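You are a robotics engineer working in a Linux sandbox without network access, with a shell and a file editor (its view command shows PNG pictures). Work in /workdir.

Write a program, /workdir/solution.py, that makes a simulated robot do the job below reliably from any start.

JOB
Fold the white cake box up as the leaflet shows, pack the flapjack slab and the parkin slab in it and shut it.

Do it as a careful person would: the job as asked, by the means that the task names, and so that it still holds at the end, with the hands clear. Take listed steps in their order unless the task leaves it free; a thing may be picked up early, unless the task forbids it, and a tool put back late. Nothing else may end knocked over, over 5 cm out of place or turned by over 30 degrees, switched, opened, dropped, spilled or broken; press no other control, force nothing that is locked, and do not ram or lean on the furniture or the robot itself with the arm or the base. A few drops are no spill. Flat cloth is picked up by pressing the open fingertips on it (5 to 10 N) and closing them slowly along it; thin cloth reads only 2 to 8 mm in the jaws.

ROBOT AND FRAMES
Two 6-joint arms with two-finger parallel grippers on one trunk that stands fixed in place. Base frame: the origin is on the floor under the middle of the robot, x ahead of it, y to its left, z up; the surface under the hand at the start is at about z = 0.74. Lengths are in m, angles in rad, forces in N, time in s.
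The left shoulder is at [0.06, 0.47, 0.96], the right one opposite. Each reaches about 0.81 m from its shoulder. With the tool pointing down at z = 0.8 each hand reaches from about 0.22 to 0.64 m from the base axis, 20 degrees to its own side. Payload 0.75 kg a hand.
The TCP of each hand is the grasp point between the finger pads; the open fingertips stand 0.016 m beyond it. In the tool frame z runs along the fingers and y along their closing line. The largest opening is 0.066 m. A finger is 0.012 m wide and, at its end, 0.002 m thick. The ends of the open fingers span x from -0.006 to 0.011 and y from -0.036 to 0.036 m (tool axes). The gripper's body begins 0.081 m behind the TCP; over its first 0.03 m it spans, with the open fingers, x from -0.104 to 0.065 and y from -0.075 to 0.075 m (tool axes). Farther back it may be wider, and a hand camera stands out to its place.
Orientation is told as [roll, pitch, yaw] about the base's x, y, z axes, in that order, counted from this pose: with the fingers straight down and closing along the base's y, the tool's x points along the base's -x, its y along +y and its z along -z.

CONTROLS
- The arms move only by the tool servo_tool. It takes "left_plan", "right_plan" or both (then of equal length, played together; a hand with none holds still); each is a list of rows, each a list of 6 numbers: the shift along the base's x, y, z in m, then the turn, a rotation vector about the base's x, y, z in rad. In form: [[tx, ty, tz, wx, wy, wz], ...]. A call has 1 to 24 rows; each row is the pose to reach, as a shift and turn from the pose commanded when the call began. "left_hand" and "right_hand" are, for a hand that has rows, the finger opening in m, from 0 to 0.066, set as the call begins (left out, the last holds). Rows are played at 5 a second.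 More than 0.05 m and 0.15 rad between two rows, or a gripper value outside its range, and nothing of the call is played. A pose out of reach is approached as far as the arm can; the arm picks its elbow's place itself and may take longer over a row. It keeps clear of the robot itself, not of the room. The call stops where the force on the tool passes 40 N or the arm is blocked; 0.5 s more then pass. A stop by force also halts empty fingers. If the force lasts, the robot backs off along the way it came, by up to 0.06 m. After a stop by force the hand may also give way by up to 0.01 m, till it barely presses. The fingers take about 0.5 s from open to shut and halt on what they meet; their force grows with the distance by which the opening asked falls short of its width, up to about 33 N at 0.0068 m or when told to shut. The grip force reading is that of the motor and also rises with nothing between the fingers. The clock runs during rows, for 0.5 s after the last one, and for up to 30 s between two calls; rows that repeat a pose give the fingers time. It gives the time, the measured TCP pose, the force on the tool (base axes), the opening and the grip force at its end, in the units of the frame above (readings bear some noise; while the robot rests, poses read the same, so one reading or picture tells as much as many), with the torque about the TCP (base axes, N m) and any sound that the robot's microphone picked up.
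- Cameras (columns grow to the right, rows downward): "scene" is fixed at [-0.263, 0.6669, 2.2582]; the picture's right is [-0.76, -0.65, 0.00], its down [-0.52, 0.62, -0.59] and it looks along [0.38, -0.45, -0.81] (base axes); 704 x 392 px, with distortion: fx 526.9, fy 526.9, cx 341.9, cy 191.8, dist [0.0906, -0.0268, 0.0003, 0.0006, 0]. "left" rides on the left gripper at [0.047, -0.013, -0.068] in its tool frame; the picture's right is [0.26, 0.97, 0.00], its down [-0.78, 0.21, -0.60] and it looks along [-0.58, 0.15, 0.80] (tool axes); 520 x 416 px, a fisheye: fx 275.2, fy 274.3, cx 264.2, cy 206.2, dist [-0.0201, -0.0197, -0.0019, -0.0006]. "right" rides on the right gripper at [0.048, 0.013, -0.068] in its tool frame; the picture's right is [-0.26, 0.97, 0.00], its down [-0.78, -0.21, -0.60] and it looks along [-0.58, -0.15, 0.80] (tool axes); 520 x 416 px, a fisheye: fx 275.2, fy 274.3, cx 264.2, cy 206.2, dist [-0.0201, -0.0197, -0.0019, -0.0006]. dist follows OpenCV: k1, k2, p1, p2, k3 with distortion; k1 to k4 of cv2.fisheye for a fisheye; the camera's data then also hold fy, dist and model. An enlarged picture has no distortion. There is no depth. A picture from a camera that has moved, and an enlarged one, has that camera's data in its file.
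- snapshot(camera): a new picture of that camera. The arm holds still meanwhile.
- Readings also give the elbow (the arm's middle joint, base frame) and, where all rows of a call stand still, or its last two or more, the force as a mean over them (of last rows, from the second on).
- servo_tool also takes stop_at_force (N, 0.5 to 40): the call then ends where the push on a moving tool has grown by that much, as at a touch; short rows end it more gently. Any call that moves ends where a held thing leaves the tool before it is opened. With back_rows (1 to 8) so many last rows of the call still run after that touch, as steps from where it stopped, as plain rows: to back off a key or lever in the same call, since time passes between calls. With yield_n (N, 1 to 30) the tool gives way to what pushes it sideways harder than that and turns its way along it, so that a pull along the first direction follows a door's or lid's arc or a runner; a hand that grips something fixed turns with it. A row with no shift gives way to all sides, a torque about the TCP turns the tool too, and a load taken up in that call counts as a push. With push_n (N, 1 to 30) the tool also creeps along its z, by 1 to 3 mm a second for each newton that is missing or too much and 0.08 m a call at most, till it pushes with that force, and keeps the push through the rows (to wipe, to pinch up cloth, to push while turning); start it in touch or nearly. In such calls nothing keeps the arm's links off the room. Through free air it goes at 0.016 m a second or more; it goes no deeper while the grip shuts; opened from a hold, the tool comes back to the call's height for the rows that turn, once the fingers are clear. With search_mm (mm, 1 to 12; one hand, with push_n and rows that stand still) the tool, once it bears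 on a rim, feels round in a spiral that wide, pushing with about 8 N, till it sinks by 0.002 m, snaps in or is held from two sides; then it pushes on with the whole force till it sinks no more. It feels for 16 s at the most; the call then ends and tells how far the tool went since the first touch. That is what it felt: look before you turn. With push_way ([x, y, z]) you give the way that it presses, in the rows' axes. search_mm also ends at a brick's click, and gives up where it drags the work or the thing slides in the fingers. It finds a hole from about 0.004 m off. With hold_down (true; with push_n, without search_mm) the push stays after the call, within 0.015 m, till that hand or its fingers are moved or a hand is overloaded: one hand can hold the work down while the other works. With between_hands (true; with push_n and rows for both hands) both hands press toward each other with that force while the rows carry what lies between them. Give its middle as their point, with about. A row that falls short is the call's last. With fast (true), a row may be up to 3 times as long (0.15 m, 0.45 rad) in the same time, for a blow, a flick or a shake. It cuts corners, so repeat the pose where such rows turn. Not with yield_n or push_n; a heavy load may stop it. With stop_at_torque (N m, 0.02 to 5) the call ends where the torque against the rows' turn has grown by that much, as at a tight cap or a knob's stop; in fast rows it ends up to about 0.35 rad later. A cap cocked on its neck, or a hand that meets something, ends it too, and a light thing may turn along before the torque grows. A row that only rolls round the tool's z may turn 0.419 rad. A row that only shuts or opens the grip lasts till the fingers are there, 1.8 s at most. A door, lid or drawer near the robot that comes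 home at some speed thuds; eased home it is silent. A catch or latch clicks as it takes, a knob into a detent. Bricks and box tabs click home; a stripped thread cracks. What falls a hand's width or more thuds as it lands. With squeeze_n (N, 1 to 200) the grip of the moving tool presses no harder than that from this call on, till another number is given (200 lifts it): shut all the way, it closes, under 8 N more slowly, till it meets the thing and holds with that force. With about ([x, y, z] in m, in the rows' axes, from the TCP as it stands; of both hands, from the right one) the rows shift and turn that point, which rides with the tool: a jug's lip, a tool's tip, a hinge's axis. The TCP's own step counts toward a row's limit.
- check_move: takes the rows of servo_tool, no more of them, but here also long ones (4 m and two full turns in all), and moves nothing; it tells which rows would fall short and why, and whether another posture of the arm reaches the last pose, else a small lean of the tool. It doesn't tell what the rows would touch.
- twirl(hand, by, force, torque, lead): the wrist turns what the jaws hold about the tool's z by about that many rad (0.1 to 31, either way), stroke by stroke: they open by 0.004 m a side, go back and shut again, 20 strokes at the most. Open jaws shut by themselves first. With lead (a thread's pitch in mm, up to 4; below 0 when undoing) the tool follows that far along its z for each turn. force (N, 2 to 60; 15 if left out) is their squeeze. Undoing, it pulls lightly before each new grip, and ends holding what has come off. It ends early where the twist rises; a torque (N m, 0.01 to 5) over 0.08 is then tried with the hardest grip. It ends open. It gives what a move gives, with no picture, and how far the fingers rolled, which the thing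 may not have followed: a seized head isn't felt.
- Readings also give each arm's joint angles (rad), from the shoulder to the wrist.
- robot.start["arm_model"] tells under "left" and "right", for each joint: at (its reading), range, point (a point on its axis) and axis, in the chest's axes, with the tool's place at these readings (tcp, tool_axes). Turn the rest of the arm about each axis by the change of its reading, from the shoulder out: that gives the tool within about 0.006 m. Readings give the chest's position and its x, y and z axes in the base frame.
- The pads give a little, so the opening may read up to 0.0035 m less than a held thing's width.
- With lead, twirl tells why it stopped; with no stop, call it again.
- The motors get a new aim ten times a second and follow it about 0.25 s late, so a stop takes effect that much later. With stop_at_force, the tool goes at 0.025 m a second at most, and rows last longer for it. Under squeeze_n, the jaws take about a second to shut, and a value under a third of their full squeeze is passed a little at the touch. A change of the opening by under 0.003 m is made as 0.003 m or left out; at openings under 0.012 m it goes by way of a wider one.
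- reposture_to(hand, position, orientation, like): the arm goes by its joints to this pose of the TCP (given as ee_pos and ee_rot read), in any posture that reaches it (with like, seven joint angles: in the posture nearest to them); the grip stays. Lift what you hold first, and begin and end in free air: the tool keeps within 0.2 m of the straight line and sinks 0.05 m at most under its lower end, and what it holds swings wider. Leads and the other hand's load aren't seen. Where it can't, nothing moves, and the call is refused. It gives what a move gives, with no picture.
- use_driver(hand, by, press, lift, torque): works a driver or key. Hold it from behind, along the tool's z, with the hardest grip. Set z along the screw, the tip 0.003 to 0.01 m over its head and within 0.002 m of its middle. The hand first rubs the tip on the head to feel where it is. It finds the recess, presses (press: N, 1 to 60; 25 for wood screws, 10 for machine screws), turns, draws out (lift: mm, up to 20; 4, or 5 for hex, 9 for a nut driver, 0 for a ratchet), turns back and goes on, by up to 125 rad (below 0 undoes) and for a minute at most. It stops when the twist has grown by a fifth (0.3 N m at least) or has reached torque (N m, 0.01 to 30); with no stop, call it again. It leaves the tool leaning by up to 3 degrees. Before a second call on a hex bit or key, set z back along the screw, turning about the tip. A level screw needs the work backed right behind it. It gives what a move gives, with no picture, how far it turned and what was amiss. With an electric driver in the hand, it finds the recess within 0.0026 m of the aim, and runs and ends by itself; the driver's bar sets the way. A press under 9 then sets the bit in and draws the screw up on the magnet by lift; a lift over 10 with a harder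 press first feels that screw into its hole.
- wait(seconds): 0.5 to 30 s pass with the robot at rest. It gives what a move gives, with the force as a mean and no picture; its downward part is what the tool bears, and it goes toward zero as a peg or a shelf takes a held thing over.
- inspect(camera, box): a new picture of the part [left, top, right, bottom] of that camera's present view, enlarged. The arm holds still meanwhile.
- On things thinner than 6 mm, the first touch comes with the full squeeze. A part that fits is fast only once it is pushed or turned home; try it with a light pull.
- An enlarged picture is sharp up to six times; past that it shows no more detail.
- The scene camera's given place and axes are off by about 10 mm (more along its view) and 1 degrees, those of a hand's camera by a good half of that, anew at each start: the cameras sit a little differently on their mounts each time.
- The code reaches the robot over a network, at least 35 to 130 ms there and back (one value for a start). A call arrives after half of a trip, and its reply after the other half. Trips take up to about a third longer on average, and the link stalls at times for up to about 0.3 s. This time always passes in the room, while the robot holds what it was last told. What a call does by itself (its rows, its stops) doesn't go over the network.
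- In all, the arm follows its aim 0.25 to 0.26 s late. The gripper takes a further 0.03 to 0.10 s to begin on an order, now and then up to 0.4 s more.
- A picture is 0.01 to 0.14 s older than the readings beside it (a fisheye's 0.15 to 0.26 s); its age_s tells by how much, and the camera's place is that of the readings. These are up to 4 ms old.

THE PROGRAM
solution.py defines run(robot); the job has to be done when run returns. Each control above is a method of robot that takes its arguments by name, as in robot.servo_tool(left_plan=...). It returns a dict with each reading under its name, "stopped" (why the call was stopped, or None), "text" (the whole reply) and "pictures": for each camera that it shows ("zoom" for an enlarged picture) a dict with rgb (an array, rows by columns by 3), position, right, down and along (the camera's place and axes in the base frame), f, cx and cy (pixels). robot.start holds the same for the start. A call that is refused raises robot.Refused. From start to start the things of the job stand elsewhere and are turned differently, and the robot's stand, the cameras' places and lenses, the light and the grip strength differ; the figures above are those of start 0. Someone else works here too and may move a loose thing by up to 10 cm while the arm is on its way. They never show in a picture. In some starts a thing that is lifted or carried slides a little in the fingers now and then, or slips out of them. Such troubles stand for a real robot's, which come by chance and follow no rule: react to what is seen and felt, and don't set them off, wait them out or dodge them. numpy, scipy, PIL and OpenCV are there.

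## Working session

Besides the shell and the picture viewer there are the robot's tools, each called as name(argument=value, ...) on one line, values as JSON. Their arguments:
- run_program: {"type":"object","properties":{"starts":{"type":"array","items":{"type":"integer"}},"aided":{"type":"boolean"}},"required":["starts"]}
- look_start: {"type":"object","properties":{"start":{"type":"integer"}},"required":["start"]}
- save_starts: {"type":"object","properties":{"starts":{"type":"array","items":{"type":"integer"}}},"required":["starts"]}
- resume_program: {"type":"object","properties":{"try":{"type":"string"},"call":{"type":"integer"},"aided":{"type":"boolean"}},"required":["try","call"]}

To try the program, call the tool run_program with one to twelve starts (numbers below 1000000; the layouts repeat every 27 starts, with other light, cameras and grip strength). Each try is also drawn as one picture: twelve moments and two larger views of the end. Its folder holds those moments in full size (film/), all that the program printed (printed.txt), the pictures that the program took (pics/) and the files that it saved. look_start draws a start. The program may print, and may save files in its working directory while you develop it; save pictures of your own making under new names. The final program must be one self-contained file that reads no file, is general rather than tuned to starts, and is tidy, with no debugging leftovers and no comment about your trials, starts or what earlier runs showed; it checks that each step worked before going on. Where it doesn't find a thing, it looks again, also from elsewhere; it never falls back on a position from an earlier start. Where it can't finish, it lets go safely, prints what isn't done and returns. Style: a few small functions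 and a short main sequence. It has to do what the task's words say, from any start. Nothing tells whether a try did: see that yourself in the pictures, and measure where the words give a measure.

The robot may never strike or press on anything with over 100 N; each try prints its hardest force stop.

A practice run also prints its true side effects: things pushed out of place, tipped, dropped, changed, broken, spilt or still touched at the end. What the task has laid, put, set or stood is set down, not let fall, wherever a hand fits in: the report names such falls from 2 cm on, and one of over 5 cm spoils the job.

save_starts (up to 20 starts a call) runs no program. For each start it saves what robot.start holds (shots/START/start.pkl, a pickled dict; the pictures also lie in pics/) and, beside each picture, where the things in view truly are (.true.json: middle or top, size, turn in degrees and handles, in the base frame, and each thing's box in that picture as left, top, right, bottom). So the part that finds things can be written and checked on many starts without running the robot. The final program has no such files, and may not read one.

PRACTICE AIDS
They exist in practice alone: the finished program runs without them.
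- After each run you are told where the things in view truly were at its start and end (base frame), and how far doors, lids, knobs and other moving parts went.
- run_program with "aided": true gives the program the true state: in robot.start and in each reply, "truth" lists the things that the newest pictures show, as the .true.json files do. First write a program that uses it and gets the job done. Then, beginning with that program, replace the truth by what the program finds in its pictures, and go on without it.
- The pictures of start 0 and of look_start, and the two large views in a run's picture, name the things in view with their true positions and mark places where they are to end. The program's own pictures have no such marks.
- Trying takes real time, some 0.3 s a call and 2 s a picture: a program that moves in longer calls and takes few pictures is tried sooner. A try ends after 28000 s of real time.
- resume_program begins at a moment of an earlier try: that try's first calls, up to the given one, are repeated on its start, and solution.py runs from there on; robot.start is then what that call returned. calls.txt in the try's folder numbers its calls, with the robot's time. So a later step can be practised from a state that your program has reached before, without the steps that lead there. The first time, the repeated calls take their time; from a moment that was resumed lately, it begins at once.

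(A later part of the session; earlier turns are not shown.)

run_program(starts=[35,47,52,45,2,5,11,14,0,7,23,12], aided=true)

```text
start 35: the program ran to its end; ended at 1690 s after 912 calls; force stops 0; side effects: none; picture: runs/057_start35/film.png
truly, at the start (base frame, m): white cake box middle [0.478, -0.098, 0.741], turned 23.0 degrees; flapjack slab middle [0.482, -0.334, 0.75], turned 161.0 degrees; white cake box inside top [0.477, -0.097, 0.743], turned 23.0 degrees; parkin slab middle [0.546, 0.363, 0.75], turned 58.0 degrees; white cake box lid middle [0.4, 0.082, 0.741], turned to 0.0 degrees (shut 90.0, open 0.0); white cake box lid flap middle [0.364, 0.165, 0.741], turned to 0.0 degrees (shut 90.0, open 0.0); white cake box right lid wing middle [0.486, 0.122, 0.741], turned to 0.0 degrees (shut 90.0, open 0.0); white cake box left lid wing middle [0.311, 0.047, 0.741], turned to 0.0 degrees (shut 90.0, open 0.0); white cake box left front ear middle [0.422, -0.234, 0.741], turned to -0.0 degrees (shut 90.0, open 0.0); white cake box left side middle [0.381, -0.14, 0.741], turned to -0.0 degrees (shut 90.0, open 0.0); white cake box back wall middle [0.438, -0.006, 0.741], turned to -0.0 degrees (shut 90.0, open 0.0); white cake box right back ear middle [0.535, 0.036, 0.741], turned to 0.0 degrees (shut 90.0, open 0.0); white cake box left back ear middle [0.341, -0.048, 0.741], turned to 0.0 degrees (shut 90.0, open 0.0); white cake box front wall middle [0.518, -0.191, 0.741], turned to -0.0 degrees (shut 90.0, open 0.0); white cake box wall top middle [0.529, -0.216, 0.741], turned to -0.0 degrees (shut 90.0, open 0.0); white cake box inner wall middle [0.54, -0.241, 0.741], turned to 0.0 degrees (shut 90.0, open 0.0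)
truly, at the end (base frame, m): white cake box middle [0.398, -0.111, 0.741], turned 0.0 degrees; flapjack slab middle [0.431, -0.097, 0.753], turned 88.0 degrees; white cake box inside top [0.398, -0.109, 0.743], turned 0.0 degrees; parkin slab middle [0.363, -0.1, 0.753], turned -93.0 degrees; white cake box wall top middle [0.399, -0.185, 0.79], turned to 88.9 degrees (shut 90.0, open 0.0); white cake box lid flap middle [0.398, -0.051, 0.932], turned to 34.8 degrees (shut 90.0, open 0.0); white cake box front wall middle [0.399, -0.188, 0.766], turned to 89.4 degrees (shut 90.0, open 0.0); white cake box inner wall middle [0.399, -0.181, 0.766], turned to 90.2 degrees (shut 90.0, open 0.0); white cake box left lid wing middle [0.323, -0.039, 0.848], turned to 97.4 degrees (shut 90.0, open 0.0); white cake box left side middle [0.316, -0.112, 0.766], turned to 89.5 degrees (shut 90.0, open 0.0); white cake box lid middle [0.397, -0.02, 0.849], turned to 51.1 degrees (shut 90.0, open 0.0); white cake box right lid wing middle [0.475, -0.038, 0.848], turned to 89.6 degrees (shut 90.0, open 0.0); white cake box right side middle [0.48, -0.111, 0.766], turned to 89.8 degrees (shut 90.0, open 0.0); white cake box left back ear middle [0.343, -0.037, 0.766], turned to 86.7 degrees (shut 90.0, open 0.0); white cake box right back ear middle [0.452, -0.036, 0.766], turned to 86.9 degrees (shut 90.0, open 0.0); white cake box back wall middle [0.397, -0.019, 0.76], turned to 51.6 degrees (shut 90.0, open 0.0)
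truly, parts that move: white cake box lid turns from 90 (shut) to 0 (open) degrees: 0 at the start, -0.5 to 90.5 on the way, 51.1 at the end; white cake box lid flap turns from 90 (shut) to 0 (open) degrees: 0 at the start, -1.1 to 118.1 on the way, 34.8 at the end; white cake box right lid wing turns from 90 (shut) to 0 (open) degrees: 0 at the start, 0 to 162.1 on the way, 89.6 at the end; white cake box left lid wing turns from 90 (shut) to 0 (open) degrees: 0 at the start, 0 to 167.3 on the way, 97.4 at the end; white cake box left front ear turns from 90 (shut) to 0 (open) degrees: -0 at the start, -4.5 to 144.9 on the way, 89.6 at the end; white cake box left side turns from 90 (shut) to 0 (open) degrees: -0 at the start, -0 to 136.7 on the way, 89.5 at the end; white cake box back wall turns from 90 (shut) to 0 (open) degrees: -0 at the start, -0.1 to 90.6 on the way, 51.6 at the end; white cake box right back ear turns from 90 (shut) to 0 (open) degrees: 0 at the start, -11.6 to 141.9 on the way, 86.9 at the end

start 47: the program ran to its end; ended at 851 s after 446 calls; force stops 0; side effects: bake box lid is still touched; bake box left dust is still touched; picture: runs/057_start47/film.png
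truly, at the start (base frame, m): white cake box middle [0.47, -0.097, 0.741], turned 19.0 degrees; flapjack slab middle [0.564, -0.347, 0.75], turned -44.0 degrees; white cake box inside top [0.469, -0.095, 0.743], turned 19.0 degrees; parkin slab middle [0.467, 0.346, 0.75], turned -61.0 degrees; white cake box left lid wing middle [0.315, 0.06, 0.741], turned to 0.0 degrees (shut 90.0, open 0.0); white cake box lid flap middle [0.376, 0.175, 0.741], turned to 0.0 degrees (shut 90.0, open 0.0); white cake box lid middle [0.406, 0.089, 0.741], turned to 0.0 degrees (shut 90.0, open 0.0); white cake box left front ear middle [0.403, -0.228, 0.741], turned to -0.0 degrees (shut 90.0, open 0.0); white cake box left side middle [0.37, -0.131, 0.741], turned to -0.0 degrees (shut 90.0, open 0.0); white cake box left back ear middle [0.337, -0.037, 0.741], turned to 0.0 degrees (shut 90.0, open 0.0); white cake box back wall middle [0.437, -0.002, 0.741], turned to -0.0 degrees (shut 90.0, open 0.0); white cake box front wall middle [0.503, -0.192, 0.741], turned to -0.0 degrees (shut 90.0, open 0.0); white cake box right lid wing middle [0.495, 0.122, 0.741], turned to 0.0 degrees (shut 90.0, open 0.0); white cake box wall top middle [0.511, -0.218, 0.741], turned to -0.0 degrees (shut 90.0, open 0.0); white cake box inner wall middle [0.52, -0.244, 0.741], turned to 0.0 degrees (shut 90.0, open 0.0); white cake box right back ear middle [0.537, 0.032, 0.741], turned to 0.0 degrees (shut 90.0, open 0.0)
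truly, at the end (base frame, m): white cake box middle [0.437, -0.158, 0.791], turned -12.0 degrees; flapjack slab middle [0.452, -0.455, 0.75], turned -1.0 degrees; white cake box inside top [0.437, -0.155, 0.791], turned -12.0 degrees; parkin slab middle [0.448, 0.453, 0.75], turned 0.0 degrees; white cake box left lid wing middle [0.389, 0.039, 0.762], turned to 62.8 degrees (shut 90.0, open 0.0); white cake box lid middle [0.472, 0.019, 0.743], turned to 0.1 degrees (shut 90.0, open 0.0); white cake box right lid wing middle [0.548, 0.006, 0.76], turned to 92.4 degrees (shut 90.0, open 0.0); white cake box back wall middle [0.453, -0.075, 0.744], turned to 38.0 degrees (shut 90.0, open 0.0); white cake box right back ear middle [0.505, -0.096, 0.762], turned to 84.5 degrees (shut 90.0, open 0.0); white cake box lid flap middle [0.49, 0.108, 0.743], turned to 0.1 degrees (shut 90.0, open 0.0); white cake box left back ear middle [0.397, -0.073, 0.765], turned to 84.5 degrees (shut 90.0, open 0.0); white cake box right side middle [0.52, -0.16, 0.808], turned to 89.0 degrees (shut 90.0, open 0.0); white cake box left side middle [0.36, -0.127, 0.812], turned to 88.9 degrees (shut 90.0, open 0.0); white cake box wall top middle [0.433, -0.185, 0.874], turned to 83.8 degrees (shut 90.0, open 0.0); white cake box inner wall middle [0.43, -0.197, 0.854], turned to 95.3 degrees (shut 90.0, open 0.0); white cake box front wall middle [0.429, -0.203, 0.857], turned to 89.4 degrees (shut 90.0, open 0.0)
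truly, parts that move: white cake box left lid wing turns from 90 (shut) to 0 (open) degrees: 0 at the start, 0 to 64.2 on the way, 62.8 at the end; white cake box lid flap turns from 90 (shut) to 0 (open) degrees: 0 at the start, 0 to 0.1 on the way, 0.1 at the end; white cake box lid turns from 90 (shut) to 0 (open) degrees: 0 at the start, -0.6 to 5.3 on the way, 0.1 at the end; white cake box left front ear turns from 90 (shut) to 0 (open) degrees: -0 at the start, -3.5 to 145.8 on the way, 89.6 at the end; white cake box left side turns from 90 (shut) to 0 (open) degrees: -0 at the start, -0 to 136.2 on the way, 88.9 at the end; white cake box left back ear turns from 90 (shut) to 0 (open) degrees: 0 at the start, -3.4 to 140.2 on the way, 84.5 at the end; white cake box back wall turns from 90 (shut) to 0 (open) degrees: -0 at the start, -0.2 to 91.3 on the way, 38 at the end; white cake box front wall turns from 90 (shut) to 0 (open) degrees: -0 at the start, -0 to 90.5 on the way, 89.4 at the end

start 52: the program ran to its end; ended at 887 s after 464 calls; force stops 0; side effects: none; picture: runs/057_start52/film.png
truly, at the start (base frame, m): white cake box middle [0.317, 0.057, 0.741], turned -160.0 degrees; flapjack slab middle [0.496, -0.327, 0.75], turned 169.0 degrees; white cake box inside top [0.317, 0.055, 0.743], turned -160.0 degrees; parkin slab middle [0.431, 0.324, 0.75], turned 2.0 degrees; white cake box back wall middle [0.352, -0.038, 0.741], turned to -0.0 degrees (shut 90.0, open 0.0); white cake box lid middle [0.385, -0.127, 0.741], turned to 0.0 degrees (shut 90.0, open 0.0); white cake box front wall middle [0.281, 0.151, 0.741], turned to -0.0 degrees (shut 90.0, open 0.0); white cake box wall top middle [0.272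, 0.177, 0.741], turned to -0.0 degrees (shut 90.0, open 0.0); white cake box right lid wing middle [0.297, -0.163, 0.741], turned to 0.0 degrees (shut 90.0, open 0.0); white cake box right back ear middle [0.253, -0.074, 0.741], turned to 0.0 degrees (shut 90.0, open 0.0); white cake box inner wall middle [0.263, 0.202, 0.741], turned to 0.0 degrees (shut 90.0, open 0.0); white cake box left front ear middle [0.38, 0.189, 0.741], turned to -0.0 degrees (shut 90.0, open 0.0); white cake box left lid wing middle [0.475, -0.097, 0.741], turned to 0.0 degrees (shut 90.0, open 0.0); white cake box left side middle [0.416, 0.093, 0.741], turned to -0.0 degrees (shut 90.0, open 0.0); white cake box left back ear middle [0.45, -0.001, 0.741], turned to 0.0 degrees (shut 90.0, open 0.0); white cake box lid flap middle [0.416, -0.213, 0.741], turned to 0.0 degrees (shut 90.0, open 0.0)
truly, at the end (base frame, m): white cake box middle [0.428, 0.168, 0.79], turned 177.0 degrees; flapjack slab middle [0.449, -0.449, 0.75], turned -180.0 degrees; white cake box inside top [0.427, 0.166, 0.79], turned 177.0 degrees; parkin slab middle [0.443, 0.461, 0.75], turned 0.0 degrees; white cake box wall top middle [0.429, 0.195, 0.874], turned to 82.4 degrees (shut 90.0, open 0.0); white cake box front wall middle [0.43, 0.213, 0.857], turned to 89.4 degrees (shut 90.0, open 0.0); white cake box inner wall middle [0.429, 0.206, 0.853], turned to 96.6 degrees (shut 90.0, open 0.0); white cake box right side middle [0.345, 0.157, 0.808], turned to 88.9 degrees (shut 90.0, open 0.0); white cake box left side middle [0.509, 0.149, 0.808], turned to 88.9 degrees (shut 90.0, open 0.0); white cake box right back ear middle [0.369, 0.096, 0.761], turned to 84.6 degrees (shut 90.0, open 0.0);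 white cake box lid flap middle [0.415, -0.102, 0.742], turned to 0.1 degrees (shut 90.0, open 0.0); white cake box left back ear middle [0.479, 0.091, 0.761], turned to 84.6 degrees (shut 90.0, open 0.0); white cake box back wall middle [0.424, 0.084, 0.742], turned to 39.1 degrees (shut 90.0, open 0.0); white cake box right lid wing middle [0.324, -0.01, 0.742], turned to 1.2 degrees (shut 90.0, open 0.0); white cake box lid middle [0.419, -0.011, 0.742], turned to -0.2 degrees (shut 90.0, open 0.0)
truly, parts that move: white cake box back wall turns from 90 (shut) to 0 (open) degrees: -0 at the start, -0.2 to 88.2 on the way, 39.1 at the end; white cake box lid turns from 90 (shut) to 0 (open) degrees: 0 at the start, -0.2 to 4.8 on the way, -0.2 at the end; white cake box front wall turns from 90 (shut) to 0 (open) degrees: -0 at the start, -0 to 90.5 on the way, 89.4 at the end; white cake box wall top turns from 90 (shut) to 0 (open) degrees: -0 at the start, -0 to 97.5 on the way, 82.4 at the end; white cake box right lid wing turns from 90 (shut) to 0 (open) degrees: 0 at the start, 0 to 1.2 on the way, 1.2 at the end; white cake box right back ear turns from 90 (shut) to 0 (open) degrees: 0 at the start, -6.1 to 138.8 on the way, 84.6 at the end; white cake box inner wall turns from 90 (shut) to 0 (open) degrees: 0 at the start, 0 to 108.1 on the way, 96.6 at the end; white cake box left front ear turns from 90 (shut) to 0 (open) degrees: -0 at the start, -12.7 to 141.1 on the way, 89.6 at the end

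start 45: the program ran to its end; ended at 908 s after 480 calls; force stops 0; side effects: none; picture: runs/057_start45/film.png
truly, at the start (base frame, m): white cake box middle [0.441, -0.113, 0.741], turned 65.0 degrees; flapjack slab middle [0.501, -0.369, 0.75], turned -59.0 degrees; white cake box inside top [0.439, -0.112, 0.743], turned 65.0 degrees; parkin slab middle [0.355, 0.343, 0.75], turned -2.0 degrees; white cake box left front ear middle [0.489, -0.252, 0.741], turned to -0.0 degrees (shut 90.0, open 0.0); white cake box left side middle [0.396, -0.209, 0.741], turned to 0.0 degrees (shut 90.0, open 0.0); white cake box right lid wing middle [0.3, 0.058, 0.741], turned to 0.0 degrees (shut 90.0, open 0.0); white cake box front wall middle [0.532, -0.156, 0.741], turned to -0.0 degrees (shut 90.0, open 0.0); white cake box wall top middle [0.557, -0.167, 0.741], turned to 0.0 degrees (shut 90.0, open 0.0); white cake box right back ear middle [0.395, 0.025, 0.741], turned to 0.0 degrees (shut 90.0, open 0.0); white cake box inner wall middle [0.581, -0.179, 0.741], turned to 0.0 degrees (shut 90.0, open 0.0); white cake box left back ear middle [0.305, -0.166, 0.741], turned to 0.0 degrees (shut 90.0, open 0.0); white cake box lid middle [0.263, -0.03, 0.741], turned to -0.0 degrees (shut 90.0, open 0.0); white cake box back wall middle [0.349, -0.07, 0.741], turned to -0.0 degrees (shut 90.0, open 0.0); white cake box lid flap middle [0.18, 0.009, 0.741], turned to -0.0 degrees (shut 90.0, open 0.0); white cake box right side middle [0.485, -0.017, 0.741], turned to -0.0 degrees (shut 90.0, open 0.0)
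truly, at the end (base frame, m): white cake box middle [0.446, -0.114, 0.741], turned 4.0 degrees; flapjack slab middle [0.462, -0.457, 0.75], turned 0.0 degrees; white cake box inside top [0.446, -0.113, 0.743], turned 4.0 degrees; parkin slab middle [0.455, 0.452, 0.75], turned -1.0 degrees; white cake box lid flap middle [0.43, 0.133, 0.865], turned to 0.1 degrees (shut 90.0, open 0.0); white cake box inner wall middle [0.454, -0.233, 0.784], turned to 47.5 degrees (shut 90.0, open 0.0); white cake box left front ear middle [0.393, -0.197, 0.77], turned to 77.2 degrees (shut 90.0, open 0.0); white cake box wall top middle [0.454, -0.238, 0.759], turned to 41.5 degrees (shut 90.0, open 0.0); white cake box front wall middle [0.452, -0.214, 0.749], turned to 17.2 degrees (shut 90.0, open 0.0); white cake box right front ear middle [0.506, -0.189, 0.768], turned to 80.5 degrees (shut 90.0, open 0.0); white cake box left side middle [0.36, -0.12, 0.765], turned to 79.6 degrees (shut 90.0, open 0.0); white cake box left lid wing middle [0.34, 0.055, 0.814], turned to 0.9 degrees (shut 90.0, open 0.0); white cake box lid middle [0.435, 0.059, 0.812], turned to -0.4 degrees (shut 90.0, open 0.0); white cake box right lid wing middle [0.511, 0.056, 0.828], turned to 94.5 degrees (shut 90.0, open 0.0); white cake box right side middle [0.53, -0.109, 0.766], turned to 84.5 degrees (shut 90.0, open 0.0); white cake box left back ear middle [0.381, -0.04, 0.77], turned to 78.4 degrees (shut 90.0, open 0.0)
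truly, parts that move: white cake box left front ear turns from 90 (shut) to 0 (open) degrees: -0 at the start, -2.1 to 144.8 on the way, 77.2 at the end; white cake box left side turns from 90 (shut) to 0 (open) degrees: 0 at the start, 0 to 135.4 on the way, 79.6 at the end; white cake box right lid wing turns from 90 (shut) to 0 (open) degrees: 0 at the start, 0 to 165.4 on the way, 94.5 at the end; white cake box front wall turns from 90 (shut) to 0 (open) degrees: -0 at the start, -0 to 90.9 on the way, 17.2 at the end; white cake box wall top turns from 90 (shut) to 0 (open) degrees: 0 at the start, 0 to 97.5 on the way, 41.5 at the end; white cake box right back ear turns from 90 (shut) to 0 (open) degrees: 0 at the start, -24 to 136 on the way, 78.7 at the end; white cake box inner wall turns from 90 (shut) to 0 (open) degrees: 0 at the start, 0 to 108.6 on the way, 47.5 at the end; white cake box left back ear turns from 90 (shut) to 0 (open) degrees: 0 at the start, -2.1 to 135.9 on the way, 78.4 at the end

start 2: the program ran to its end; ended at 1466 s after 813 calls; force stops 0; side effects: none; picture: runs/057_start2/film.png
truly, at the start (base frame, m): white cake box middle [0.392, 0.07, 0.741], turned -165.0 degrees; flapjack slab middle [0.275, -0.322, 0.75], turned -161.0 degrees; white cake box inside top [0.393, 0.068, 0.743], turned -165.0 degrees; parkin slab middle [0.467, 0.364, 0.75], turned -141.0 degrees; white cake box wall top middle [0.359, 0.194, 0.741], turned to -0.0 degrees (shut 90.0, open 0.0); white cake box inner wall middle [0.352, 0.22, 0.741], turned to 0.0 degrees (shut 90.0, open 0.0); white cake box front wall middle [0.366, 0.167, 0.741], turned to -0.0 degrees (shut 90.0, open 0.0); white cake box right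 lid wing middle [0.352, -0.147, 0.741], turned to 0.0 degrees (shut 90.0, open 0.0); white cake box lid middle [0.444, -0.12, 0.741], turned to 0.0 degrees (shut 90.0, open 0.0); white cake box left front ear middle [0.468, 0.196, 0.741], turned to -0.0 degrees (shut 90.0, open 0.0); white cake box lid flap middle [0.467, -0.207, 0.741], turned to 0.0 degrees (shut 90.0, open 0.0); white cake box right back ear middle [0.317, -0.054, 0.741], turned to 0.0 degrees (shut 90.0, open 0.0); white cake box back wall middle [0.419, -0.027, 0.741], turned to -0.0 degrees (shut 90.0, open 0.0); white cake box right front ear middle [0.264, 0.141, 0.741], turned to -0.0 degrees (shut 90.0, open 0.0); white cake box left lid wing middle [0.536, -0.098, 0.741], turned to 0.0 degrees (shut 90.0, open 0.0); white cake box left side middle [0.494, 0.098, 0.741], turned to -0.0 degrees (shut 90.0, open 0.0)
truly, at the end (base frame, m): white cake box middle [0.358, 0.127, 0.741], turned 180.0 degrees; flapjack slab middle [0.324, 0.111, 0.753], turned -89.0 degrees; white cake box inside top [0.358, 0.125, 0.743], turned 180.0 degrees; parkin slab middle [0.388, 0.109, 0.753], turned 91.0 degrees; white cake box wall top middle [0.358, 0.2, 0.789], turned to 92.1 degrees (shut 90.0, open 0.0); white cake box lid flap middle [0.357, 0.072, 0.934], turned to 3.6 degrees (shut 90.0, open 0.0); white cake box front wall middle [0.358, 0.203, 0.766], turned to 89.4 degrees (shut 90.0, open 0.0); white cake box right lid wing middle [0.28, 0.062, 0.845], turned to 89.2 degrees (shut 90.0, open 0.0); white cake box right side middle [0.276, 0.127, 0.766], turned to 90.4 degrees (shut 90.0, open 0.0); white cake box left lid wing middle [0.434, 0.061, 0.845], turned to 90.9 degrees (shut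 90.0, open 0.0); white cake box lid middle [0.357, 0.043, 0.848], turned to 55.7 degrees (shut 90.0, open 0.0); white cake box left side middle [0.439, 0.126, 0.766], turned to 90.5 degrees (shut 90.0, open 0.0); white cake box right back ear middle [0.303, 0.052, 0.765], turned to 87.5 degrees (shut 90.0, open 0.0); white cake box left back ear middle [0.412, 0.052, 0.765], turned to 87.5 degrees (shut 90.0, open 0.0); white cake box back wall middle [0.357, 0.035, 0.761], turned to 52.3 degrees (shut 90.0, open 0.0)
truly, parts that move: white cake box wall top turns from 90 (shut) to 0 (open) degrees: -0 at the start, -0 to 98.6 on the way, 92.1 at the end; white cake box inner wall turns from 90 (shut) to 0 (open) degrees: 0 at the start, 0 to 109.4 on the way, 87.1 at the end; white cake box front wall turns from 90 (shut) to 0 (open) degrees: -0 at the start, -0 to 90.6 on the way, 89.4 at the end; white cake box right lid wing turns from 90 (shut) to 0 (open) degrees: 0 at the start, 0 to 160.9 on the way, 89.2 at the end; white cake box lid turns from 90 (shut) to 0 (open) degrees: 0 at the start, -0.3 to 92.8 on the way, 55.7 at the end; white cake box left front ear turns from 90 (shut) to 0 (open) degrees: -0 at the start, -16.1 to 142.8 on the way, 89.6 at the end; white cake box lid flap turns from 90 (shut) to 0 (open) degrees: 0 at the start, -27 to 116.2 on the way, 3.6 at the end; white cake box right back ear turns from 90 (shut) to 0 (open) degrees: 0 at the start, -11.4 to 139.6 on the way, 87.5 at the end

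start 5: the program ran to its end; ended at 833 s after 434 calls; force stops 3, the hardest at 44 N; side effects: none; picture: runs/057_start5/film.png
truly, at the start (base frame, m): white cake box middle [0.473, -0.015, 0.741], turned -8.0 degrees; flapjack slab middle [0.458, -0.288, 0.75], turned -129.0 degrees; white cake box inside top [0.474, -0.013, 0.743], turned -8.0 degrees; parkin slab middle [0.383, 0.352, 0.75], turned 42.0 degrees; white cake box left back ear middle [0.383, 0.099, 0.741], turned to 0.0 degrees (shut 90.0, open 0.0); white cake box left lid wing middle [0.407, 0.196, 0.741], turned to 0.0 degrees (shut 90.0, open 0.0); white cake box left side middle [0.369, 0.0, 0.741], turned to -0.0 degrees (shut 90.0, open 0.0); white cake box back wall middle [0.488, 0.085, 0.741], turned to -0.0 degrees (shut 90.0, open 0.0); white cake box lid middle [0.501, 0.179, 0.741], turned to 0.0 degrees (shut 90.0, open 0.0); white cake box left front ear middle [0.354, -0.101, 0.741], turned to -0.0 degrees (shut 90.0, open 0.0); white cake box lid flap middle [0.514, 0.269, 0.741], turned to 0.0 degrees (shut 90.0, open 0.0); white cake box wall top middle [0.455, -0.142, 0.741], turned to -0.0 degrees (shut 90.0, open 0.0); white cake box front wall middle [0.459, -0.115, 0.741], turned to -0.0 degrees (shut 90.0, open 0.0); white cake box inner wall middle [0.451, -0.169, 0.741], turned to 0.0 degrees (shut 90.0, open 0.0); white cake box right back ear middle [0.592, 0.069, 0.741], turned to 0.0 degrees (shut 90.0, open 0.0); white cake box right lid wing middle [0.596, 0.169, 0.741], turned to 0.0 degrees (shut 90.0, open 0.0)
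truly, at the end (base frame, m): white cake box middle [0.354, -0.089, 0.741], turned 2.0 degrees; flapjack slab middle [0.439, -0.448, 0.75], turned 179.0 degrees; white cake box inside top [0.354, -0.087, 0.743], turned 2.0 degrees; parkin slab middle [0.431, 0.457, 0.75], turned 0.0 degrees; white cake box wall top middle [0.357, -0.162, 0.791], turned to 72.6 degrees (shut 90.0, open 0.0); white cake box lid flap middle [0.342, 0.195, 0.772], turned to 0.3 degrees (shut 90.0, open 0.0); white cake box front wall middle [0.357, -0.166, 0.766], turned to 89.7 degrees (shut 90.0, open 0.0); white cake box inner wall middle [0.357, -0.159, 0.768], turned to 106.2 degrees (shut 90.0, open 0.0); white cake box left side middle [0.272, -0.093, 0.766], turned to 88.3 degrees (shut 90.0, open 0.0); white cake box lid middle [0.345, 0.106, 0.756], turned to 6.1 degrees (shut 90.0, open 0.0); white cake box left lid wing middle [0.25, 0.105, 0.757], turned to 0.5 degrees (shut 90.0, open 0.0); white cake box right lid wing middle [0.441, 0.113, 0.757], turned to 0.8 degrees (shut 90.0, open 0.0); white cake box right side middle [0.436, -0.086, 0.766], turned to 88.4 degrees (shut 90.0, open 0.0); white cake box left back ear middle [0.294, -0.011, 0.766], turned to 74.3 degrees (shut 90.0, open 0.0); white cake box right back ear middle [0.406, -0.01, 0.766], turned to 82.7 degrees (shut 90.0, open 0.0); white cake box back wall middle [0.35, 0.012, 0.743], turned to 3.5 degrees (shut 90.0, open 0.0)
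truly, parts that move: white cake box left back ear turns from 90 (shut) to 0 (open) degrees: 0 at the start, -16.7 to 127.7 on the way, 74.3 at the end; white cake box left lid wing turns from 90 (shut) to 0 (open) degrees: 0 at the start, 0 to 0.5 on the way, 0.5 at the end; white cake box left side turns from 90 (shut) to 0 (open) degrees: -0 at the start, -0 to 142.1 on the way, 88.3 at the end; white cake box back wall turns from 90 (shut) to 0 (open) degrees: -0 at the start, -0.8 to 18.8 on the way, 3.5 at the end; white cake box lid turns from 90 (shut) to 0 (open) degrees: 0 at the start, 0 to 23.1 on the way, 6.1 at the end; white cake box left front ear turns from 90 (shut) to 0 (open) degrees: -0 at the start, -16.7 to 136.9 on the way, 89.9 at the end; white cake box lid flap turns from 90 (shut) to 0 (open) degrees: 0 at the start, 0 to 0.3 on the way, 0.3 at the end; white cake box wall top turns from 90 (shut) to 0 (open) degrees: -0 at the start, -0 to 97.3 on the way, 72.6 at the end

start 11: the program ran to its end; ended at 1470 s after 794 calls; force stops 0; side effects: none; picture: runs/057_start11/film.png
truly, at the start (base frame, m): white cake box middle [0.336, 0.004, 0.741], turned 1.0 degrees; flapjack slab middle [0.413, -0.319, 0.75], turned -60.0 degrees; white cake box inside top [0.336, 0.006, 0.743], turned 1.0 degrees; parkin slab middle [0.545, 0.309, 0.75], turned 88.0 degrees; white cake box back wall middle [0.333, 0.105, 0.741], turned to -0.0 degrees (shut 90.0, open 0.0); white cake box lid middle [0.331, 0.2, 0.741], turned to 0.0 degrees (shut 90.0, open 0.0); white cake box left back ear middle [0.228, 0.102, 0.741], turned to 0.0 degrees (shut 90.0, open 0.0); white cake box right back ear middle [0.439,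 0.107, 0.741], turned to 0.0 degrees (shut 90.0, open 0.0); white cake box left lid wing middle [0.236, 0.201, 0.741], turned to 0.0 degrees (shut 90.0, open 0.0); white cake box right lid wing middle [0.427, 0.206, 0.741], turned to 0.0 degrees (shut 90.0, open 0.0); white cake box lid flap middle [0.329, 0.291, 0.741], turned to 0.0 degrees (shut 90.0, open 0.0); white cake box left side middle [0.23, 0.002, 0.741], turned to -0.0 degrees (shut 90.0, open 0.0); white cake box right side middle [0.441, 0.007, 0.741], turned to -0.0 degrees (shut 90.0, open 0.0); white cake box left front ear middle [0.232, -0.101, 0.741], turned to -0.0 degrees (shut 90.0, open 0.0); white cake box front wall middle [0.338, -0.097, 0.741], turned to -0.0 degrees (shut 90.0, open 0.0); white cake box wall top middle [0.338, -0.124, 0.741], turned to -0.0 degrees (shut 90.0, open 0.0)
truly, at the end (base frame, m): white cake box middle [0.355, -0.135, 0.741], turned 1.0 degrees; flapjack slab middle [0.384, -0.118, 0.753], turned 90.0 degrees; white cake box inside top [0.355, -0.133, 0.743], turned 1.0 degrees; parkin slab middle [0.323, -0.119, 0.753], turned -89.0 degrees; white cake box wall top middle [0.356, -0.208, 0.79], turned to 90.1 degrees (shut 90.0, open 0.0); white cake box lid flap middle [0.354, -0.074, 0.933], turned to 29.4 degrees (shut 90.0, open 0.0); white cake box front wall middle [0.356, -0.212, 0.766], turned to 89.4 degrees (shut 90.0, open 0.0); white cake box left lid wing middle [0.279, -0.064, 0.848], turned to 95.9 degrees (shut 90.0, open 0.0); white cake box left side middle [0.274, -0.136, 0.766], turned to 90.7 degrees (shut 90.0, open 0.0); white cake box right lid wing middle [0.431, -0.062, 0.848], turned to 89.8 degrees (shut 90.0, open 0.0);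 white cake box lid middle [0.354, -0.044, 0.849], turned to 51.7 degrees (shut 90.0, open 0.0); white cake box right side middle [0.437, -0.134, 0.766], turned to 90.5 degrees (shut 90.0, open 0.0); white cake box left back ear middle [0.3, -0.061, 0.765], turned to 87.6 degrees (shut 90.0, open 0.0); white cake box right back ear middle [0.408, -0.06, 0.765], turned to 87.5 degrees (shut 90.0, open 0.0); white cake box back wall middle [0.354, -0.043, 0.76], turned to 51.3 degrees (shut 90.0, open 0.0)
truly, parts that move: white cake box back wall turns from 90 (shut) to 0 (open) degrees: -0 at the start, -0.6 to 90.6 on the way, 51.3 at the end; white cake box lid turns from 90 (shut) to 0 (open) degrees: 0 at the start, -0.3 to 90.4 on the way, 51.7 at the end; white cake box left back ear turns from 90 (shut) to 0 (open) degrees: 0 at the start, -5.3 to 144.3 on the way, 87.6 at the end; white cake box right back ear turns from 90 (shut) to 0 (open) degrees: 0 at the start, -11.8 to 142.4 on the way, 87.5 at the end; white cake box left lid wing turns from 90 (shut) to 0 (open) degrees: 0 at the start, 0 to 165.1 on the way, 95.9 at the end; white cake box right lid wing turns from 90 (shut) to 0 (open) degrees: 0 at the start, 0 to 159.8 on the way, 89.8 at the end; white cake box lid flap turns from 90 (shut) to 0 (open) degrees: 0 at the start, -1.5 to 114.7 on the way, 29.4 at the end; white cake box left side turns from 90 (shut) to 0 (open) degrees: -0 at the start, -0 to 137.1 on the way, 90.7 at the end

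start 14: the program ran to its end; ended at 882 s after 476 calls; force stops 0; side effects: none; picture: runs/057_start14/film.png
truly, at the start (base frame, m): white cake box middle [0.431, 0.036, 0.741], turned 108.0 degrees; flapjack slab middle [0.528, -0.381, 0.75], turned 112.0 degrees; white cake box inside top [0.429, 0.035, 0.743], turned 108.0 degrees; parkin slab middle [0.44, 0.287, 0.75], turned -109.0 degrees; white cake box left back ear middle [0.369, -0.096, 0.741], turned to 0.0 degrees (shut 90.0, open 0.0); white cake box right side middle [0.398, 0.136, 0.741], turned to 0.0 degrees (shut 90.0, open 0.0); white cake box left lid wing middle [0.272, -0.118, 0.741], turned to 0.0 degrees (shut 90.0, open 0.0); white cake box right back ear middle [0.303, 0.104, 0.741], turned to 0.0 degrees (shut 90.0, open 0.0); white cake box left side middle [0.465, -0.064, 0.741], turned to -0.0 degrees (shut 90.0, open 0.0); white cake box right front ear middle [0.495, 0.168, 0.741], turned to -0.0 degrees (shut 90.0, open 0.0); white cake box back wall middle [0.335, 0.004, 0.741], turned to -0.0 degrees (shut 90.0, open 0.0); white cake box lid middle [0.245, -0.026, 0.741], turned to 0.0 degrees (shut 90.0, open 0.0); white cake box front wall middle [0.527, 0.068, 0.741], turned to -0.0 degrees (shut 90.0, open 0.0); white cake box right lid wing middle [0.212, 0.063, 0.741], turned to 0.0 degrees (shut 90.0, open 0.0); white cake box left front ear middle [0.562, -0.032, 0.741], turned to -0.0 degrees (shut 90.0, open 0.0); white cake box wall top middle [0.553, 0.076, 0.741], turned to -0.0 degrees (shut 90.0, open 0.0)
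truly, at the end (base frame, m): white cake box middle [0.436, 0.118, 0.741], turned 176.0 degrees; flapjack slab middle [0.451, -0.453, 0.75], turned 180.0 degrees; white cake box inside top [0.436, 0.116, 0.743], turned 176.0 degrees; parkin slab middle [0.454, 0.457, 0.75], turned 1.0 degrees; white cake box lid flap middle [0.42, -0.129, 0.864], turned to 0.1 degrees (shut 90.0, open 0.0); white cake box inner wall middle [0.444, 0.227, 0.786], turned to 57.6 degrees (shut 90.0, open 0.0); white cake box right front ear middle [0.384, 0.201, 0.77], turned to 77.3 degrees (shut 90.0, open 0.0); white cake box wall top middle [0.444, 0.24, 0.764], turned to 46.1 degrees (shut 90.0, open 0.0); white cake box front wall middle [0.443, 0.217, 0.751], turned to 23.1 degrees (shut 90.0, open 0.0); white cake box left front ear middle [0.496, 0.191, 0.768], turned to 82.9 degrees (shut 90.0, open 0.0); white cake box right side middle [0.351, 0.124, 0.765], turned to 80.0 degrees (shut 90.0, open 0.0); white cake box right lid wing middle [0.329, -0.051, 0.813], turned to 1.0 degrees (shut 90.0, open 0.0); white cake box lid middle [0.425, -0.055, 0.811], turned to -0.3 degrees (shut 90.0, open 0.0); white cake box left lid wing middle [0.501, -0.052, 0.828], turned to 92.6 degrees (shut 90.0, open 0.0); white cake box left side middle [0.52, 0.112, 0.766], turned to 84.4 degrees (shut 90.0, open 0.0); white cake box right back ear middle [0.371, 0.044, 0.77], turned to 78.5 degrees (shut 90.0, open 0.0)
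truly, parts that move: white cake box left back ear turns from 90 (shut) to 0 (open) degrees: 0 at the start, -19.3 to 141.4 on the way, 81.9 at the end; white cake box right side turns from 90 (shut) to 0 (open) degrees: 0 at the start, 0 to 135.6 on the way, 80 at the end; white cake box left lid wing turns from 90 (shut) to 0 (open) degrees: 0 at the start, 0 to 170 on the way, 92.6 at the end; white cake box right back ear turns from 90 (shut) to 0 (open) degrees: 0 at the start, -2.3 to 135.8 on the way, 78.5 at the end; white cake box left side turns from 90 (shut) to 0 (open) degrees: -0 at the start, -0 to 143.1 on the way, 84.4 at the end; white cake box right front ear turns from 90 (shut) to 0 (open) degrees: -0 at the start, -2.4 to 142.3 on the way, 77.3 at the end; white cake box back wall turns from 90 (shut) to 0 (open) degrees: -0 at the start, -0.1 to 83.5 on the way, 35.8 at the end; white cake box lid turns from 90 (shut) to 0 (open) degrees: 0 at the start, -0.6 to 4.3 on the way, -0.3 at the end

start 0: the program ran to its end; ended at 1360 s after 727 calls; force stops 0; side effects: none; picture: runs/057_start0/film.png
truly, at the start (base frame, m): white cake box middle [0.319, -0.126, 0.741], turned -31.0 degrees; flapjack slab middle [0.408, -0.459, 0.75], turned -51.0 degrees; white cake box inside top [0.32, -0.125, 0.743], turned -31.0 degrees; parkin slab middle [0.585, 0.229, 0.75], turned 87.0 degrees; white cake box left lid wing middle [0.339, 0.094, 0.741], turned to 0.0 degrees (shut 90.0, open 0.0); white cake box lid middle [0.42, 0.042, 0.741], turned to 0.0 degrees (shut 90.0, open 0.0); white cake box left back ear middle [0.28, 0.014, 0.741], turned to 0.0 degrees (shut 90.0, open 0.0); white cake box back wall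 middle [0.371, -0.04, 0.741], turned to -0.0 degrees (shut 90.0, open 0.0); white cake box lid flap middle [0.466, 0.12, 0.741], turned to 0.0 degrees (shut 90.0, open 0.0); white cake box right front ear middle [0.357, -0.268, 0.741], turned to -0.0 degrees (shut 90.0, open 0.0); white cake box right lid wing middle [0.503, -0.004, 0.741], turned to 0.0 degrees (shut 90.0, open 0.0); white cake box front wall middle [0.267, -0.213, 0.741], turned to -0.0 degrees (shut 90.0, open 0.0); white cake box left side middle [0.228, -0.072, 0.741], turned to -0.0 degrees (shut 90.0, open 0.0); white cake box wall top middle [0.253, -0.236, 0.741], turned to -0.0 degrees (shut 90.0, open 0.0); white cake box right side middle [0.41, -0.181, 0.741], turned to -0.0 degrees (shut 90.0, open 0.0); white cake box inner wall middle [0.239, -0.26, 0.741], turned to 0.0 degrees (shut 90.0, open 0.0)
truly, at the end (base frame, m): white cake box middle [0.366, -0.107, 0.741], turned -1.0 degrees; flapjack slab middle [0.4, -0.095, 0.753], turned -90.0 degrees; white cake box inside top [0.366, -0.105, 0.743], turned -1.0 degrees; parkin slab middle [0.332, -0.097, 0.753], turned -91.0 degrees; white cake box wall top middle [0.364, -0.181, 0.789], turned to 91.0 degrees (shut 90.0, open 0.0); white cake box lid flap middle [0.367, -0.048, 0.932], turned to 33.1 degrees (shut 90.0, open 0.0); white cake box front wall middle [0.364, -0.184, 0.766], turned to 89.4 degrees (shut 90.0, open 0.0); white cake box inner wall middle [0.364, -0.177, 0.766], turned to 88.2 degrees (shut 90.0, open 0.0); white cake box left lid wing middle [0.291, -0.035, 0.847], turned to 92.6 degrees (shut 90.0, open 0.0); white cake box left side middle [0.284, -0.106, 0.766], turned to 89.4 degrees (shut 90.0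, open 0.0); white cake box right lid wing middle [0.444, -0.037, 0.847], turned to 89.3 degrees (shut 90.0, open 0.0); white cake box right side middle [0.447, -0.108, 0.766], turned to 89.7 degrees (shut 90.0, open 0.0); white cake box lid middle [0.367, -0.017, 0.849], turned to 52.0 degrees (shut 90.0, open 0.0); white cake box left back ear middle [0.312, -0.031, 0.766], turned to 86.6 degrees (shut 90.0, open 0.0); white cake box right back ear middle [0.421, -0.033, 0.766], turned to 86.9 degrees (shut 90.0, open 0.0); box leaflet middle [0.66, -0.16, 0.873], turned -91.0 degrees
truly, parts that move: white cake box left lid wing turns from 90 (shut) to 0 (open) degrees: 0 at the start, 0 to 160.8 on the way, 92.6 at the end; white cake box lid turns from 90 (shut) to 0 (open) degrees: 0 at the start, -0.5 to 90.2 on the way, 52 at the end; white cake box left back ear turns from 90 (shut) to 0 (open) degrees: 0 at the start, -3.6 to 134.3 on the way, 86.6 at the end; white cake box back wall turns from 90 (shut) to 0 (open) degrees: -0 at the start, -0.2 to 90.7 on the way, 51.6 at the end; white cake box lid flap turns from 90 (shut) to 0 (open) degrees: 0 at the start, -1.1 to 116.9 on the way, 33.1 at the end; white cake box right front ear turns from 90 (shut) to 0 (open) degrees: -0 at the start, -21.4 to 145.5 on the way, 89.6 at the end; white cake box right lid wing turns from 90 (shut) to 0 (open) degrees: 0 at the start, 0 to 162.2 on the way, 89.3 at the end; white cake box front wall turns from 90 (shut) to 0 (open) degrees: -0 at the start, -0 to 90.6 on the way, 89.4 at the end

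start 7: the program ran to its end; ended at 1462 s after 764 calls; force stops 0; side effects: none; picture: runs/057_start7/film.png
truly, at the start (base frame, m): white cake box middle [0.326, 0.155, 0.741], turned -158.0 degrees; flapjack slab middle [0.391, -0.247, 0.75], turned -146.0 degrees; white cake box inside top [0.327, 0.153, 0.743], turned -158.0 degrees; parkin slab middle [0.587, 0.352, 0.75], turned -70.0 degrees; white cake box left front ear middle [0.385, 0.289, 0.741], turned to -0.0 degrees (shut 90.0, open 0.0); white cake box left side middle [0.424, 0.194, 0.741], turned to -0.0 degrees (shut 90.0, open 0.0); white cake box right lid wing middle [0.312, -0.066, 0.741], turned to 0.0 degrees (shut 90.0, open 0.0); white cake box wall top middle [0.278, 0.273, 0.741], turned to -0.0 degrees (shut 90.0, open 0.0); white cake box front wall middle [0.288, 0.248, 0.741], turned to -0.0 degrees (shut 90.0, open 0.0); white cake box inner wall middle [0.268, 0.298, 0.741], turned to 0.0 degrees (shut 90.0, open 0.0); white cake box right back ear middle [0.266, 0.022, 0.741], turned to 0.0 degrees (shut 90.0, open 0.0); white cake box lid middle [0.399, -0.027, 0.741], turned to 0.0 degrees (shut 90.0, open 0.0); white cake box back wall middle [0.364, 0.061, 0.741], turned to -0.0 degrees (shut 90.0, open 0.0); white cake box lid flap middle [0.433, -0.112, 0.741], turned to 0.0 degrees (shut 90.0, open 0.0); white cake box left back ear middle [0.461, 0.101, 0.741], turned to 0.0 degrees (shut 90.0, open 0.0); white cake box right side middle [0.228, 0.115, 0.741], turned to 0.0 degrees (shut 90.0, open 0.0)
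truly, at the end (base frame, m): white cake box wall top middle [0.35, 0.078, 0.79], turned to 90.2 degrees (shut 90.0, open 0.0); white cake box front wall middle [0.35, 0.081, 0.766], turned to 89.4 degrees (shut 90.0, open 0.0); white cake box inner wall middle [0.35, 0.074, 0.766], turned to 88.9 degrees (shut 90.0, open 0.0); white cake box back wall middle [0.352, -0.073, 0.766], turned to 87.5 degrees (shut 90.0, open 0.0); white cake box lid flap middle [0.35, 0.069, 0.765], turned to 85.3 degrees (shut 90.0, open 0.0); white cake box lid middle [0.351, -0.003, 0.787], turned to 94.4 degrees (shut 90.0, open 0.0); white cake box right side middle [0.269, 0.003, 0.766], turned to 89.7 degrees (shut 90.0, open 0.0); white cake box right lid wing middle [0.276, -0.001, 0.769], turned to 95.2 degrees (shut 90.0, open 0.0); white cake box left side middle [0.433, 0.005, 0.766], turned to 89.7 degrees (shut 90.0, open 0.0)
truly, parts that move: white cake box left front ear turns from 90 (shut) to 0 (open) degrees: -0 at the start, -23.8 to 143 on the way, 89.6 at the end; white cake box left side turns from 90 (shut) to 0 (open) degrees: -0 at the start, -0 to 144.7 on the way, 89.7 at the end; white cake box right lid wing turns from 90 (shut) to 0 (open) degrees: 0 at the start, 0 to 161.6 on the way, 95.2 at the end; white cake box wall top turns from 90 (shut) to 0 (open) degrees: -0 at the start, -0 to 98.3 on the way, 90.2 at the end; white cake box front wall turns from 90 (shut) to 0 (open) degrees: -0 at the start, -0 to 90.6 on the way, 89.4 at the end; white cake box inner wall turns from 90 (shut) to 0 (open) degrees: 0 at the start, 0 to 107.1 on the way, 88.9 at the end; white cake box right back ear turns from 90 (shut) to 0 (open) degrees: 0 at the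 start, -14.9 to 137.4 on the way, 89.4 at the end; white cake box lid turns from 90 (shut) to 0 (open) degrees: 0 at the start, -0.3 to 94.4 on the way, 94.4 at the end

start 23: the program ran to its end; ended at 1449 s after 779 calls; force stops 0; side effects: none; picture: runs/057_start23/film.png
truly, at the start (base frame, m): white cake box middle [0.316, -0.016, 0.741], turned -27.0 degrees; flapjack slab middle [0.494, -0.253, 0.75], turned 76.0 degrees; white cake box inside top [0.317, -0.015, 0.743], turned -27.0 degrees; parkin slab middle [0.251, 0.413, 0.75], turned -105.0 degrees; white cake box front wall middle [0.271, -0.106, 0.741], turned to -0.0 degrees (shut 90.0, open 0.0); white cake box right front ear middle [0.365, -0.155, 0.741], turned to -0.0 degrees (shut 90.0, open 0.0); white cake box wall top middle [0.259, -0.131, 0.741], turned to -0.0 degrees (shut 90.0, open 0.0); white cake box right side middle [0.411, -0.063, 0.741], turned to -0.0 degrees (shut 90.0, open 0.0); white cake box inner wall middle [0.247, -0.155, 0.741], turned to 0.0 degrees (shut 90.0, open 0.0); white cake box left front ear middle [0.176, -0.06, 0.741], turned to -0.0 degrees (shut 90.0, open 0.0); white cake box left side middle [0.222, 0.031, 0.741], turned to -0.0 degrees (shut 90.0, open 0.0); white cake box right back ear middle [0.456, 0.026, 0.741], turned to 0.0 degrees (shut 90.0, open 0.0); white cake box back wall middle [0.362, 0.074, 0.741], turned to -0.0 degrees (shut 90.0, open 0.0); white cake box left back ear middle [0.267, 0.121, 0.741], turned to 0.0 degrees (shut 90.0, open 0.0); white cake box left lid wing middle [0.321, 0.205, 0.741], turned to 0.0 degrees (shut 90.0, open 0.0); white cake box lid middle [0.404, 0.159, 0.741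], turned to 0.0 degrees (shut 90.0, open 0.0)
truly, at the end (base frame, m): white cake box middle [0.347, -0.089, 0.741], turned -2.0 degrees; flapjack slab middle [0.376, -0.076, 0.753], turned 87.0 degrees; white cake box inside top [0.347, -0.088, 0.743], turned -2.0 degrees; parkin slab middle [0.314, -0.072, 0.753], turned 87.0 degrees; white cake box wall top middle [0.344, -0.163, 0.789], turned to 92.8 degrees (shut 90.0, open 0.0); white cake box front wall middle [0.344, -0.166, 0.766], turned to 89.4 degrees (shut 90.0, open 0.0); white cake box lid flap middle [0.349, -0.029, 0.925], turned to 62.9 degrees (shut 90.0, open 0.0); white cake box left side middle [0.265, -0.086, 0.766], turned to 90.5 degrees (shut 90.0, open 0.0); white cake box right side middle [0.428, -0.093, 0.766], turned to 90.4 degrees (shut 90.0, open 0.0); white cake box left lid wing middle [0.273, -0.012, 0.849], turned to 89.5 degrees (shut 90.0, open 0.0); white cake box right lid wing middle [0.427, -0.018, 0.849], turned to 89.9 degrees (shut 90.0, open 0.0); white cake box lid middle [0.35, 0.003, 0.85], turned to 49.0 degrees (shut 90.0, open 0.0); white cake box left back ear middle [0.295, -0.013, 0.765], turned to 87.6 degrees (shut 90.0, open 0.0); white cake box right back ear middle [0.404, -0.017, 0.765], turned to 87.4 degrees (shut 90.0, open 0.0); white cake box back wall middle [0.35, 0.002, 0.761], turned to 51.8 degrees (shut 90.0, open 0.0)
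truly, parts that move: white cake box front wall turns from 90 (shut) to 0 (open) degrees: -0 at the start, -0 to 90.5 on the way, 89.4 at the end; white cake box right front ear turns from 90 (shut) to 0 (open) degrees: -0 at the start, -18.1 to 145.3 on the way, 89.6 at the end; white cake box wall top turns from 90 (shut) to 0 (open) degrees: -0 at the start, -0 to 97.5 on the way, 92.8 at the end; white cake box right side turns from 90 (shut) to 0 (open) degrees: -0 at the start, -0 to 142.7 on the way, 90.4 at the end; white cake box inner wall turns from 90 (shut) to 0 (open) degrees: 0 at the start, 0 to 107.6 on the way, 86.4 at the end; white cake box left front ear turns from 90 (shut) to 0 (open) degrees: -0 at the start, -12.2 to 140.9 on the way, 89.6 at the end; white cake box left side turns from 90 (shut) to 0 (open) degrees: -0 at the start, -0 to 140.4 on the way, 90.5 at the end; white cake box right back ear turns from 90 (shut) to 0 (open) degrees: 0 at the start, -18.1 to 143.5 on the way, 87.4 at the end

start 12: the program ran to its end; ended at 868 s after 436 calls; force stops 0; side effects: bake box lid is still touched; bake box left dust is still touched; picture: runs/057_start12/film.png
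truly, at the start (base frame, m): white cake box middle [0.405, -0.085, 0.741], turned 42.0 degrees; flapjack slab middle [0.329, -0.375, 0.75], turned -51.0 degrees; white cake box inside top [0.404, -0.084, 0.743], turned 42.0 degrees; parkin slab middle [0.498, 0.231, 0.75], turned -92.0 degrees; white cake box right lid wing middle [0.344, 0.127, 0.741], turned to 0.0 degrees (shut 90.0, open 0.0); white cake box right back ear middle [0.417, 0.06, 0.741], turned to 0.0 degrees (shut 90.0, open 0.0); white cake box back wall middle [0.338, -0.01, 0.741], turned to -0.0 degrees (shut 90.0, open 0.0); white cake box lid middle [0.274, 0.061, 0.741], turned to -0.0 degrees (shut 90.0, open 0.0); white cake box lid flap middle [0.214, 0.129, 0.741], turned to 0.0 degrees (shut 90.0, open 0.0); white cake box left front ear middle [0.395, -0.232, 0.741], turned to -0.0 degrees (shut 90.0, open 0.0); white cake box right side middle [0.484, -0.015, 0.741], turned to -0.0 degrees (shut 90.0, open 0.0); white cake box left lid wing middle [0.201, 0.0, 0.741], turned to 0.0 degrees (shut 90.0, open 0.0); white cake box left side middle [0.326, -0.156, 0.741], turned to 0.0 degrees (shut 90.0, open 0.0); white cake box left back ear middle [0.26, -0.081, 0.741], turned to 0.0 degrees (shut 90.0, open 0.0); white cake box front wall middle [0.472, -0.161, 0.741], turned to -0.0 degrees (shut 90.0, open 0.0); white cake box wall top middle [0.49, -0.181, 0.741], turned to -0.0 degrees (shut 90.0, open 0.0)
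truly, at the end (base frame, m): white cake box middle [0.412, -0.158, 0.789], turned -13.0 degrees; flapjack slab middle [0.457, -0.452, 0.75], turned -1.0 degrees; white cake box inside top [0.412, -0.156, 0.789], turned -13.0 degrees; parkin slab middle [0.456, 0.456, 0.75], turned 0.0 degrees; white cake box left lid wing middle [0.369, 0.04, 0.762], turned to 67.8 degrees (shut 90.0, open 0.0); white cake box lid middle [0.45, 0.019, 0.743], turned to 0.1 degrees (shut 90.0, open 0.0); white cake box right lid wing middle [0.525, 0.006, 0.76], turned to 95.4 degrees (shut 90.0, open 0.0); white cake box back wall middle [0.429, -0.074, 0.743], turned to 36.3 degrees (shut 90.0, open 0.0); white cake box right back ear middle [0.481, -0.096, 0.762], turned to 84.0 degrees (shut 90.0, open 0.0); white cake box lid flap middle [0.47, 0.108, 0.743], turned to 0.0 degrees (shut 90.0, open 0.0); white cake box left back ear middle [0.374, -0.072, 0.764], turned to 83.9 degrees (shut 90.0, open 0.0); white cake box right side middle [0.495, -0.162, 0.806], turned to 88.8 degrees (shut 90.0, open 0.0); white cake box left side middle [0.335, -0.126, 0.81], turned to 88.7 degrees (shut 90.0, open 0.0); white cake box inner wall middle [0.404, -0.198, 0.85], turned to 98.5 degrees (shut 90.0, open 0.0); white cake box wall top middle [0.407, -0.188, 0.871], turned to 80.6 degrees (shut 90.0, open 0.0); white cake box front wall middle [0.403, -0.205, 0.854], turned to 89.5 degrees (shut 90.0, open 0.0)
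truly, parts that move: white cake box right lid wing turns from 90 (shut) to 0 (open) degrees: 0 at the start, 0 to 160 on the way, 95.4 at the end; white cake box right back ear turns from 90 (shut) to 0 (open) degrees: 0 at the start, -21.8 to 140.4 on the way, 84 at the end; white cake box back wall turns from 90 (shut) to 0 (open) degrees: -0 at the start, -0.2 to 87.8 on the way, 36.3 at the end; white cake box lid turns from 90 (shut) to 0 (open) degrees: -0 at the start, -0.3 to 5.8 on the way, 0.1 at the end; white cake box lid flap turns from 90 (shut) to 0 (open) degrees: 0 at the start, 0 to 0 on the way, 0 at the end; white cake box left front ear turns from 90 (shut) to 0 (open) degrees: -0 at the start, -4.5 to 143.9 on the way, 89.6 at the end; white cake box right side turns from 90 (shut) to 0 (open) degrees: -0 at the start, -0 to 144 on the way, 88.8 at the end; white cake box left lid wing turns from 90 (shut) to 0 (open) degrees: 0 at the start, 0 to 67.9 on the way, 67.8 at the end
```

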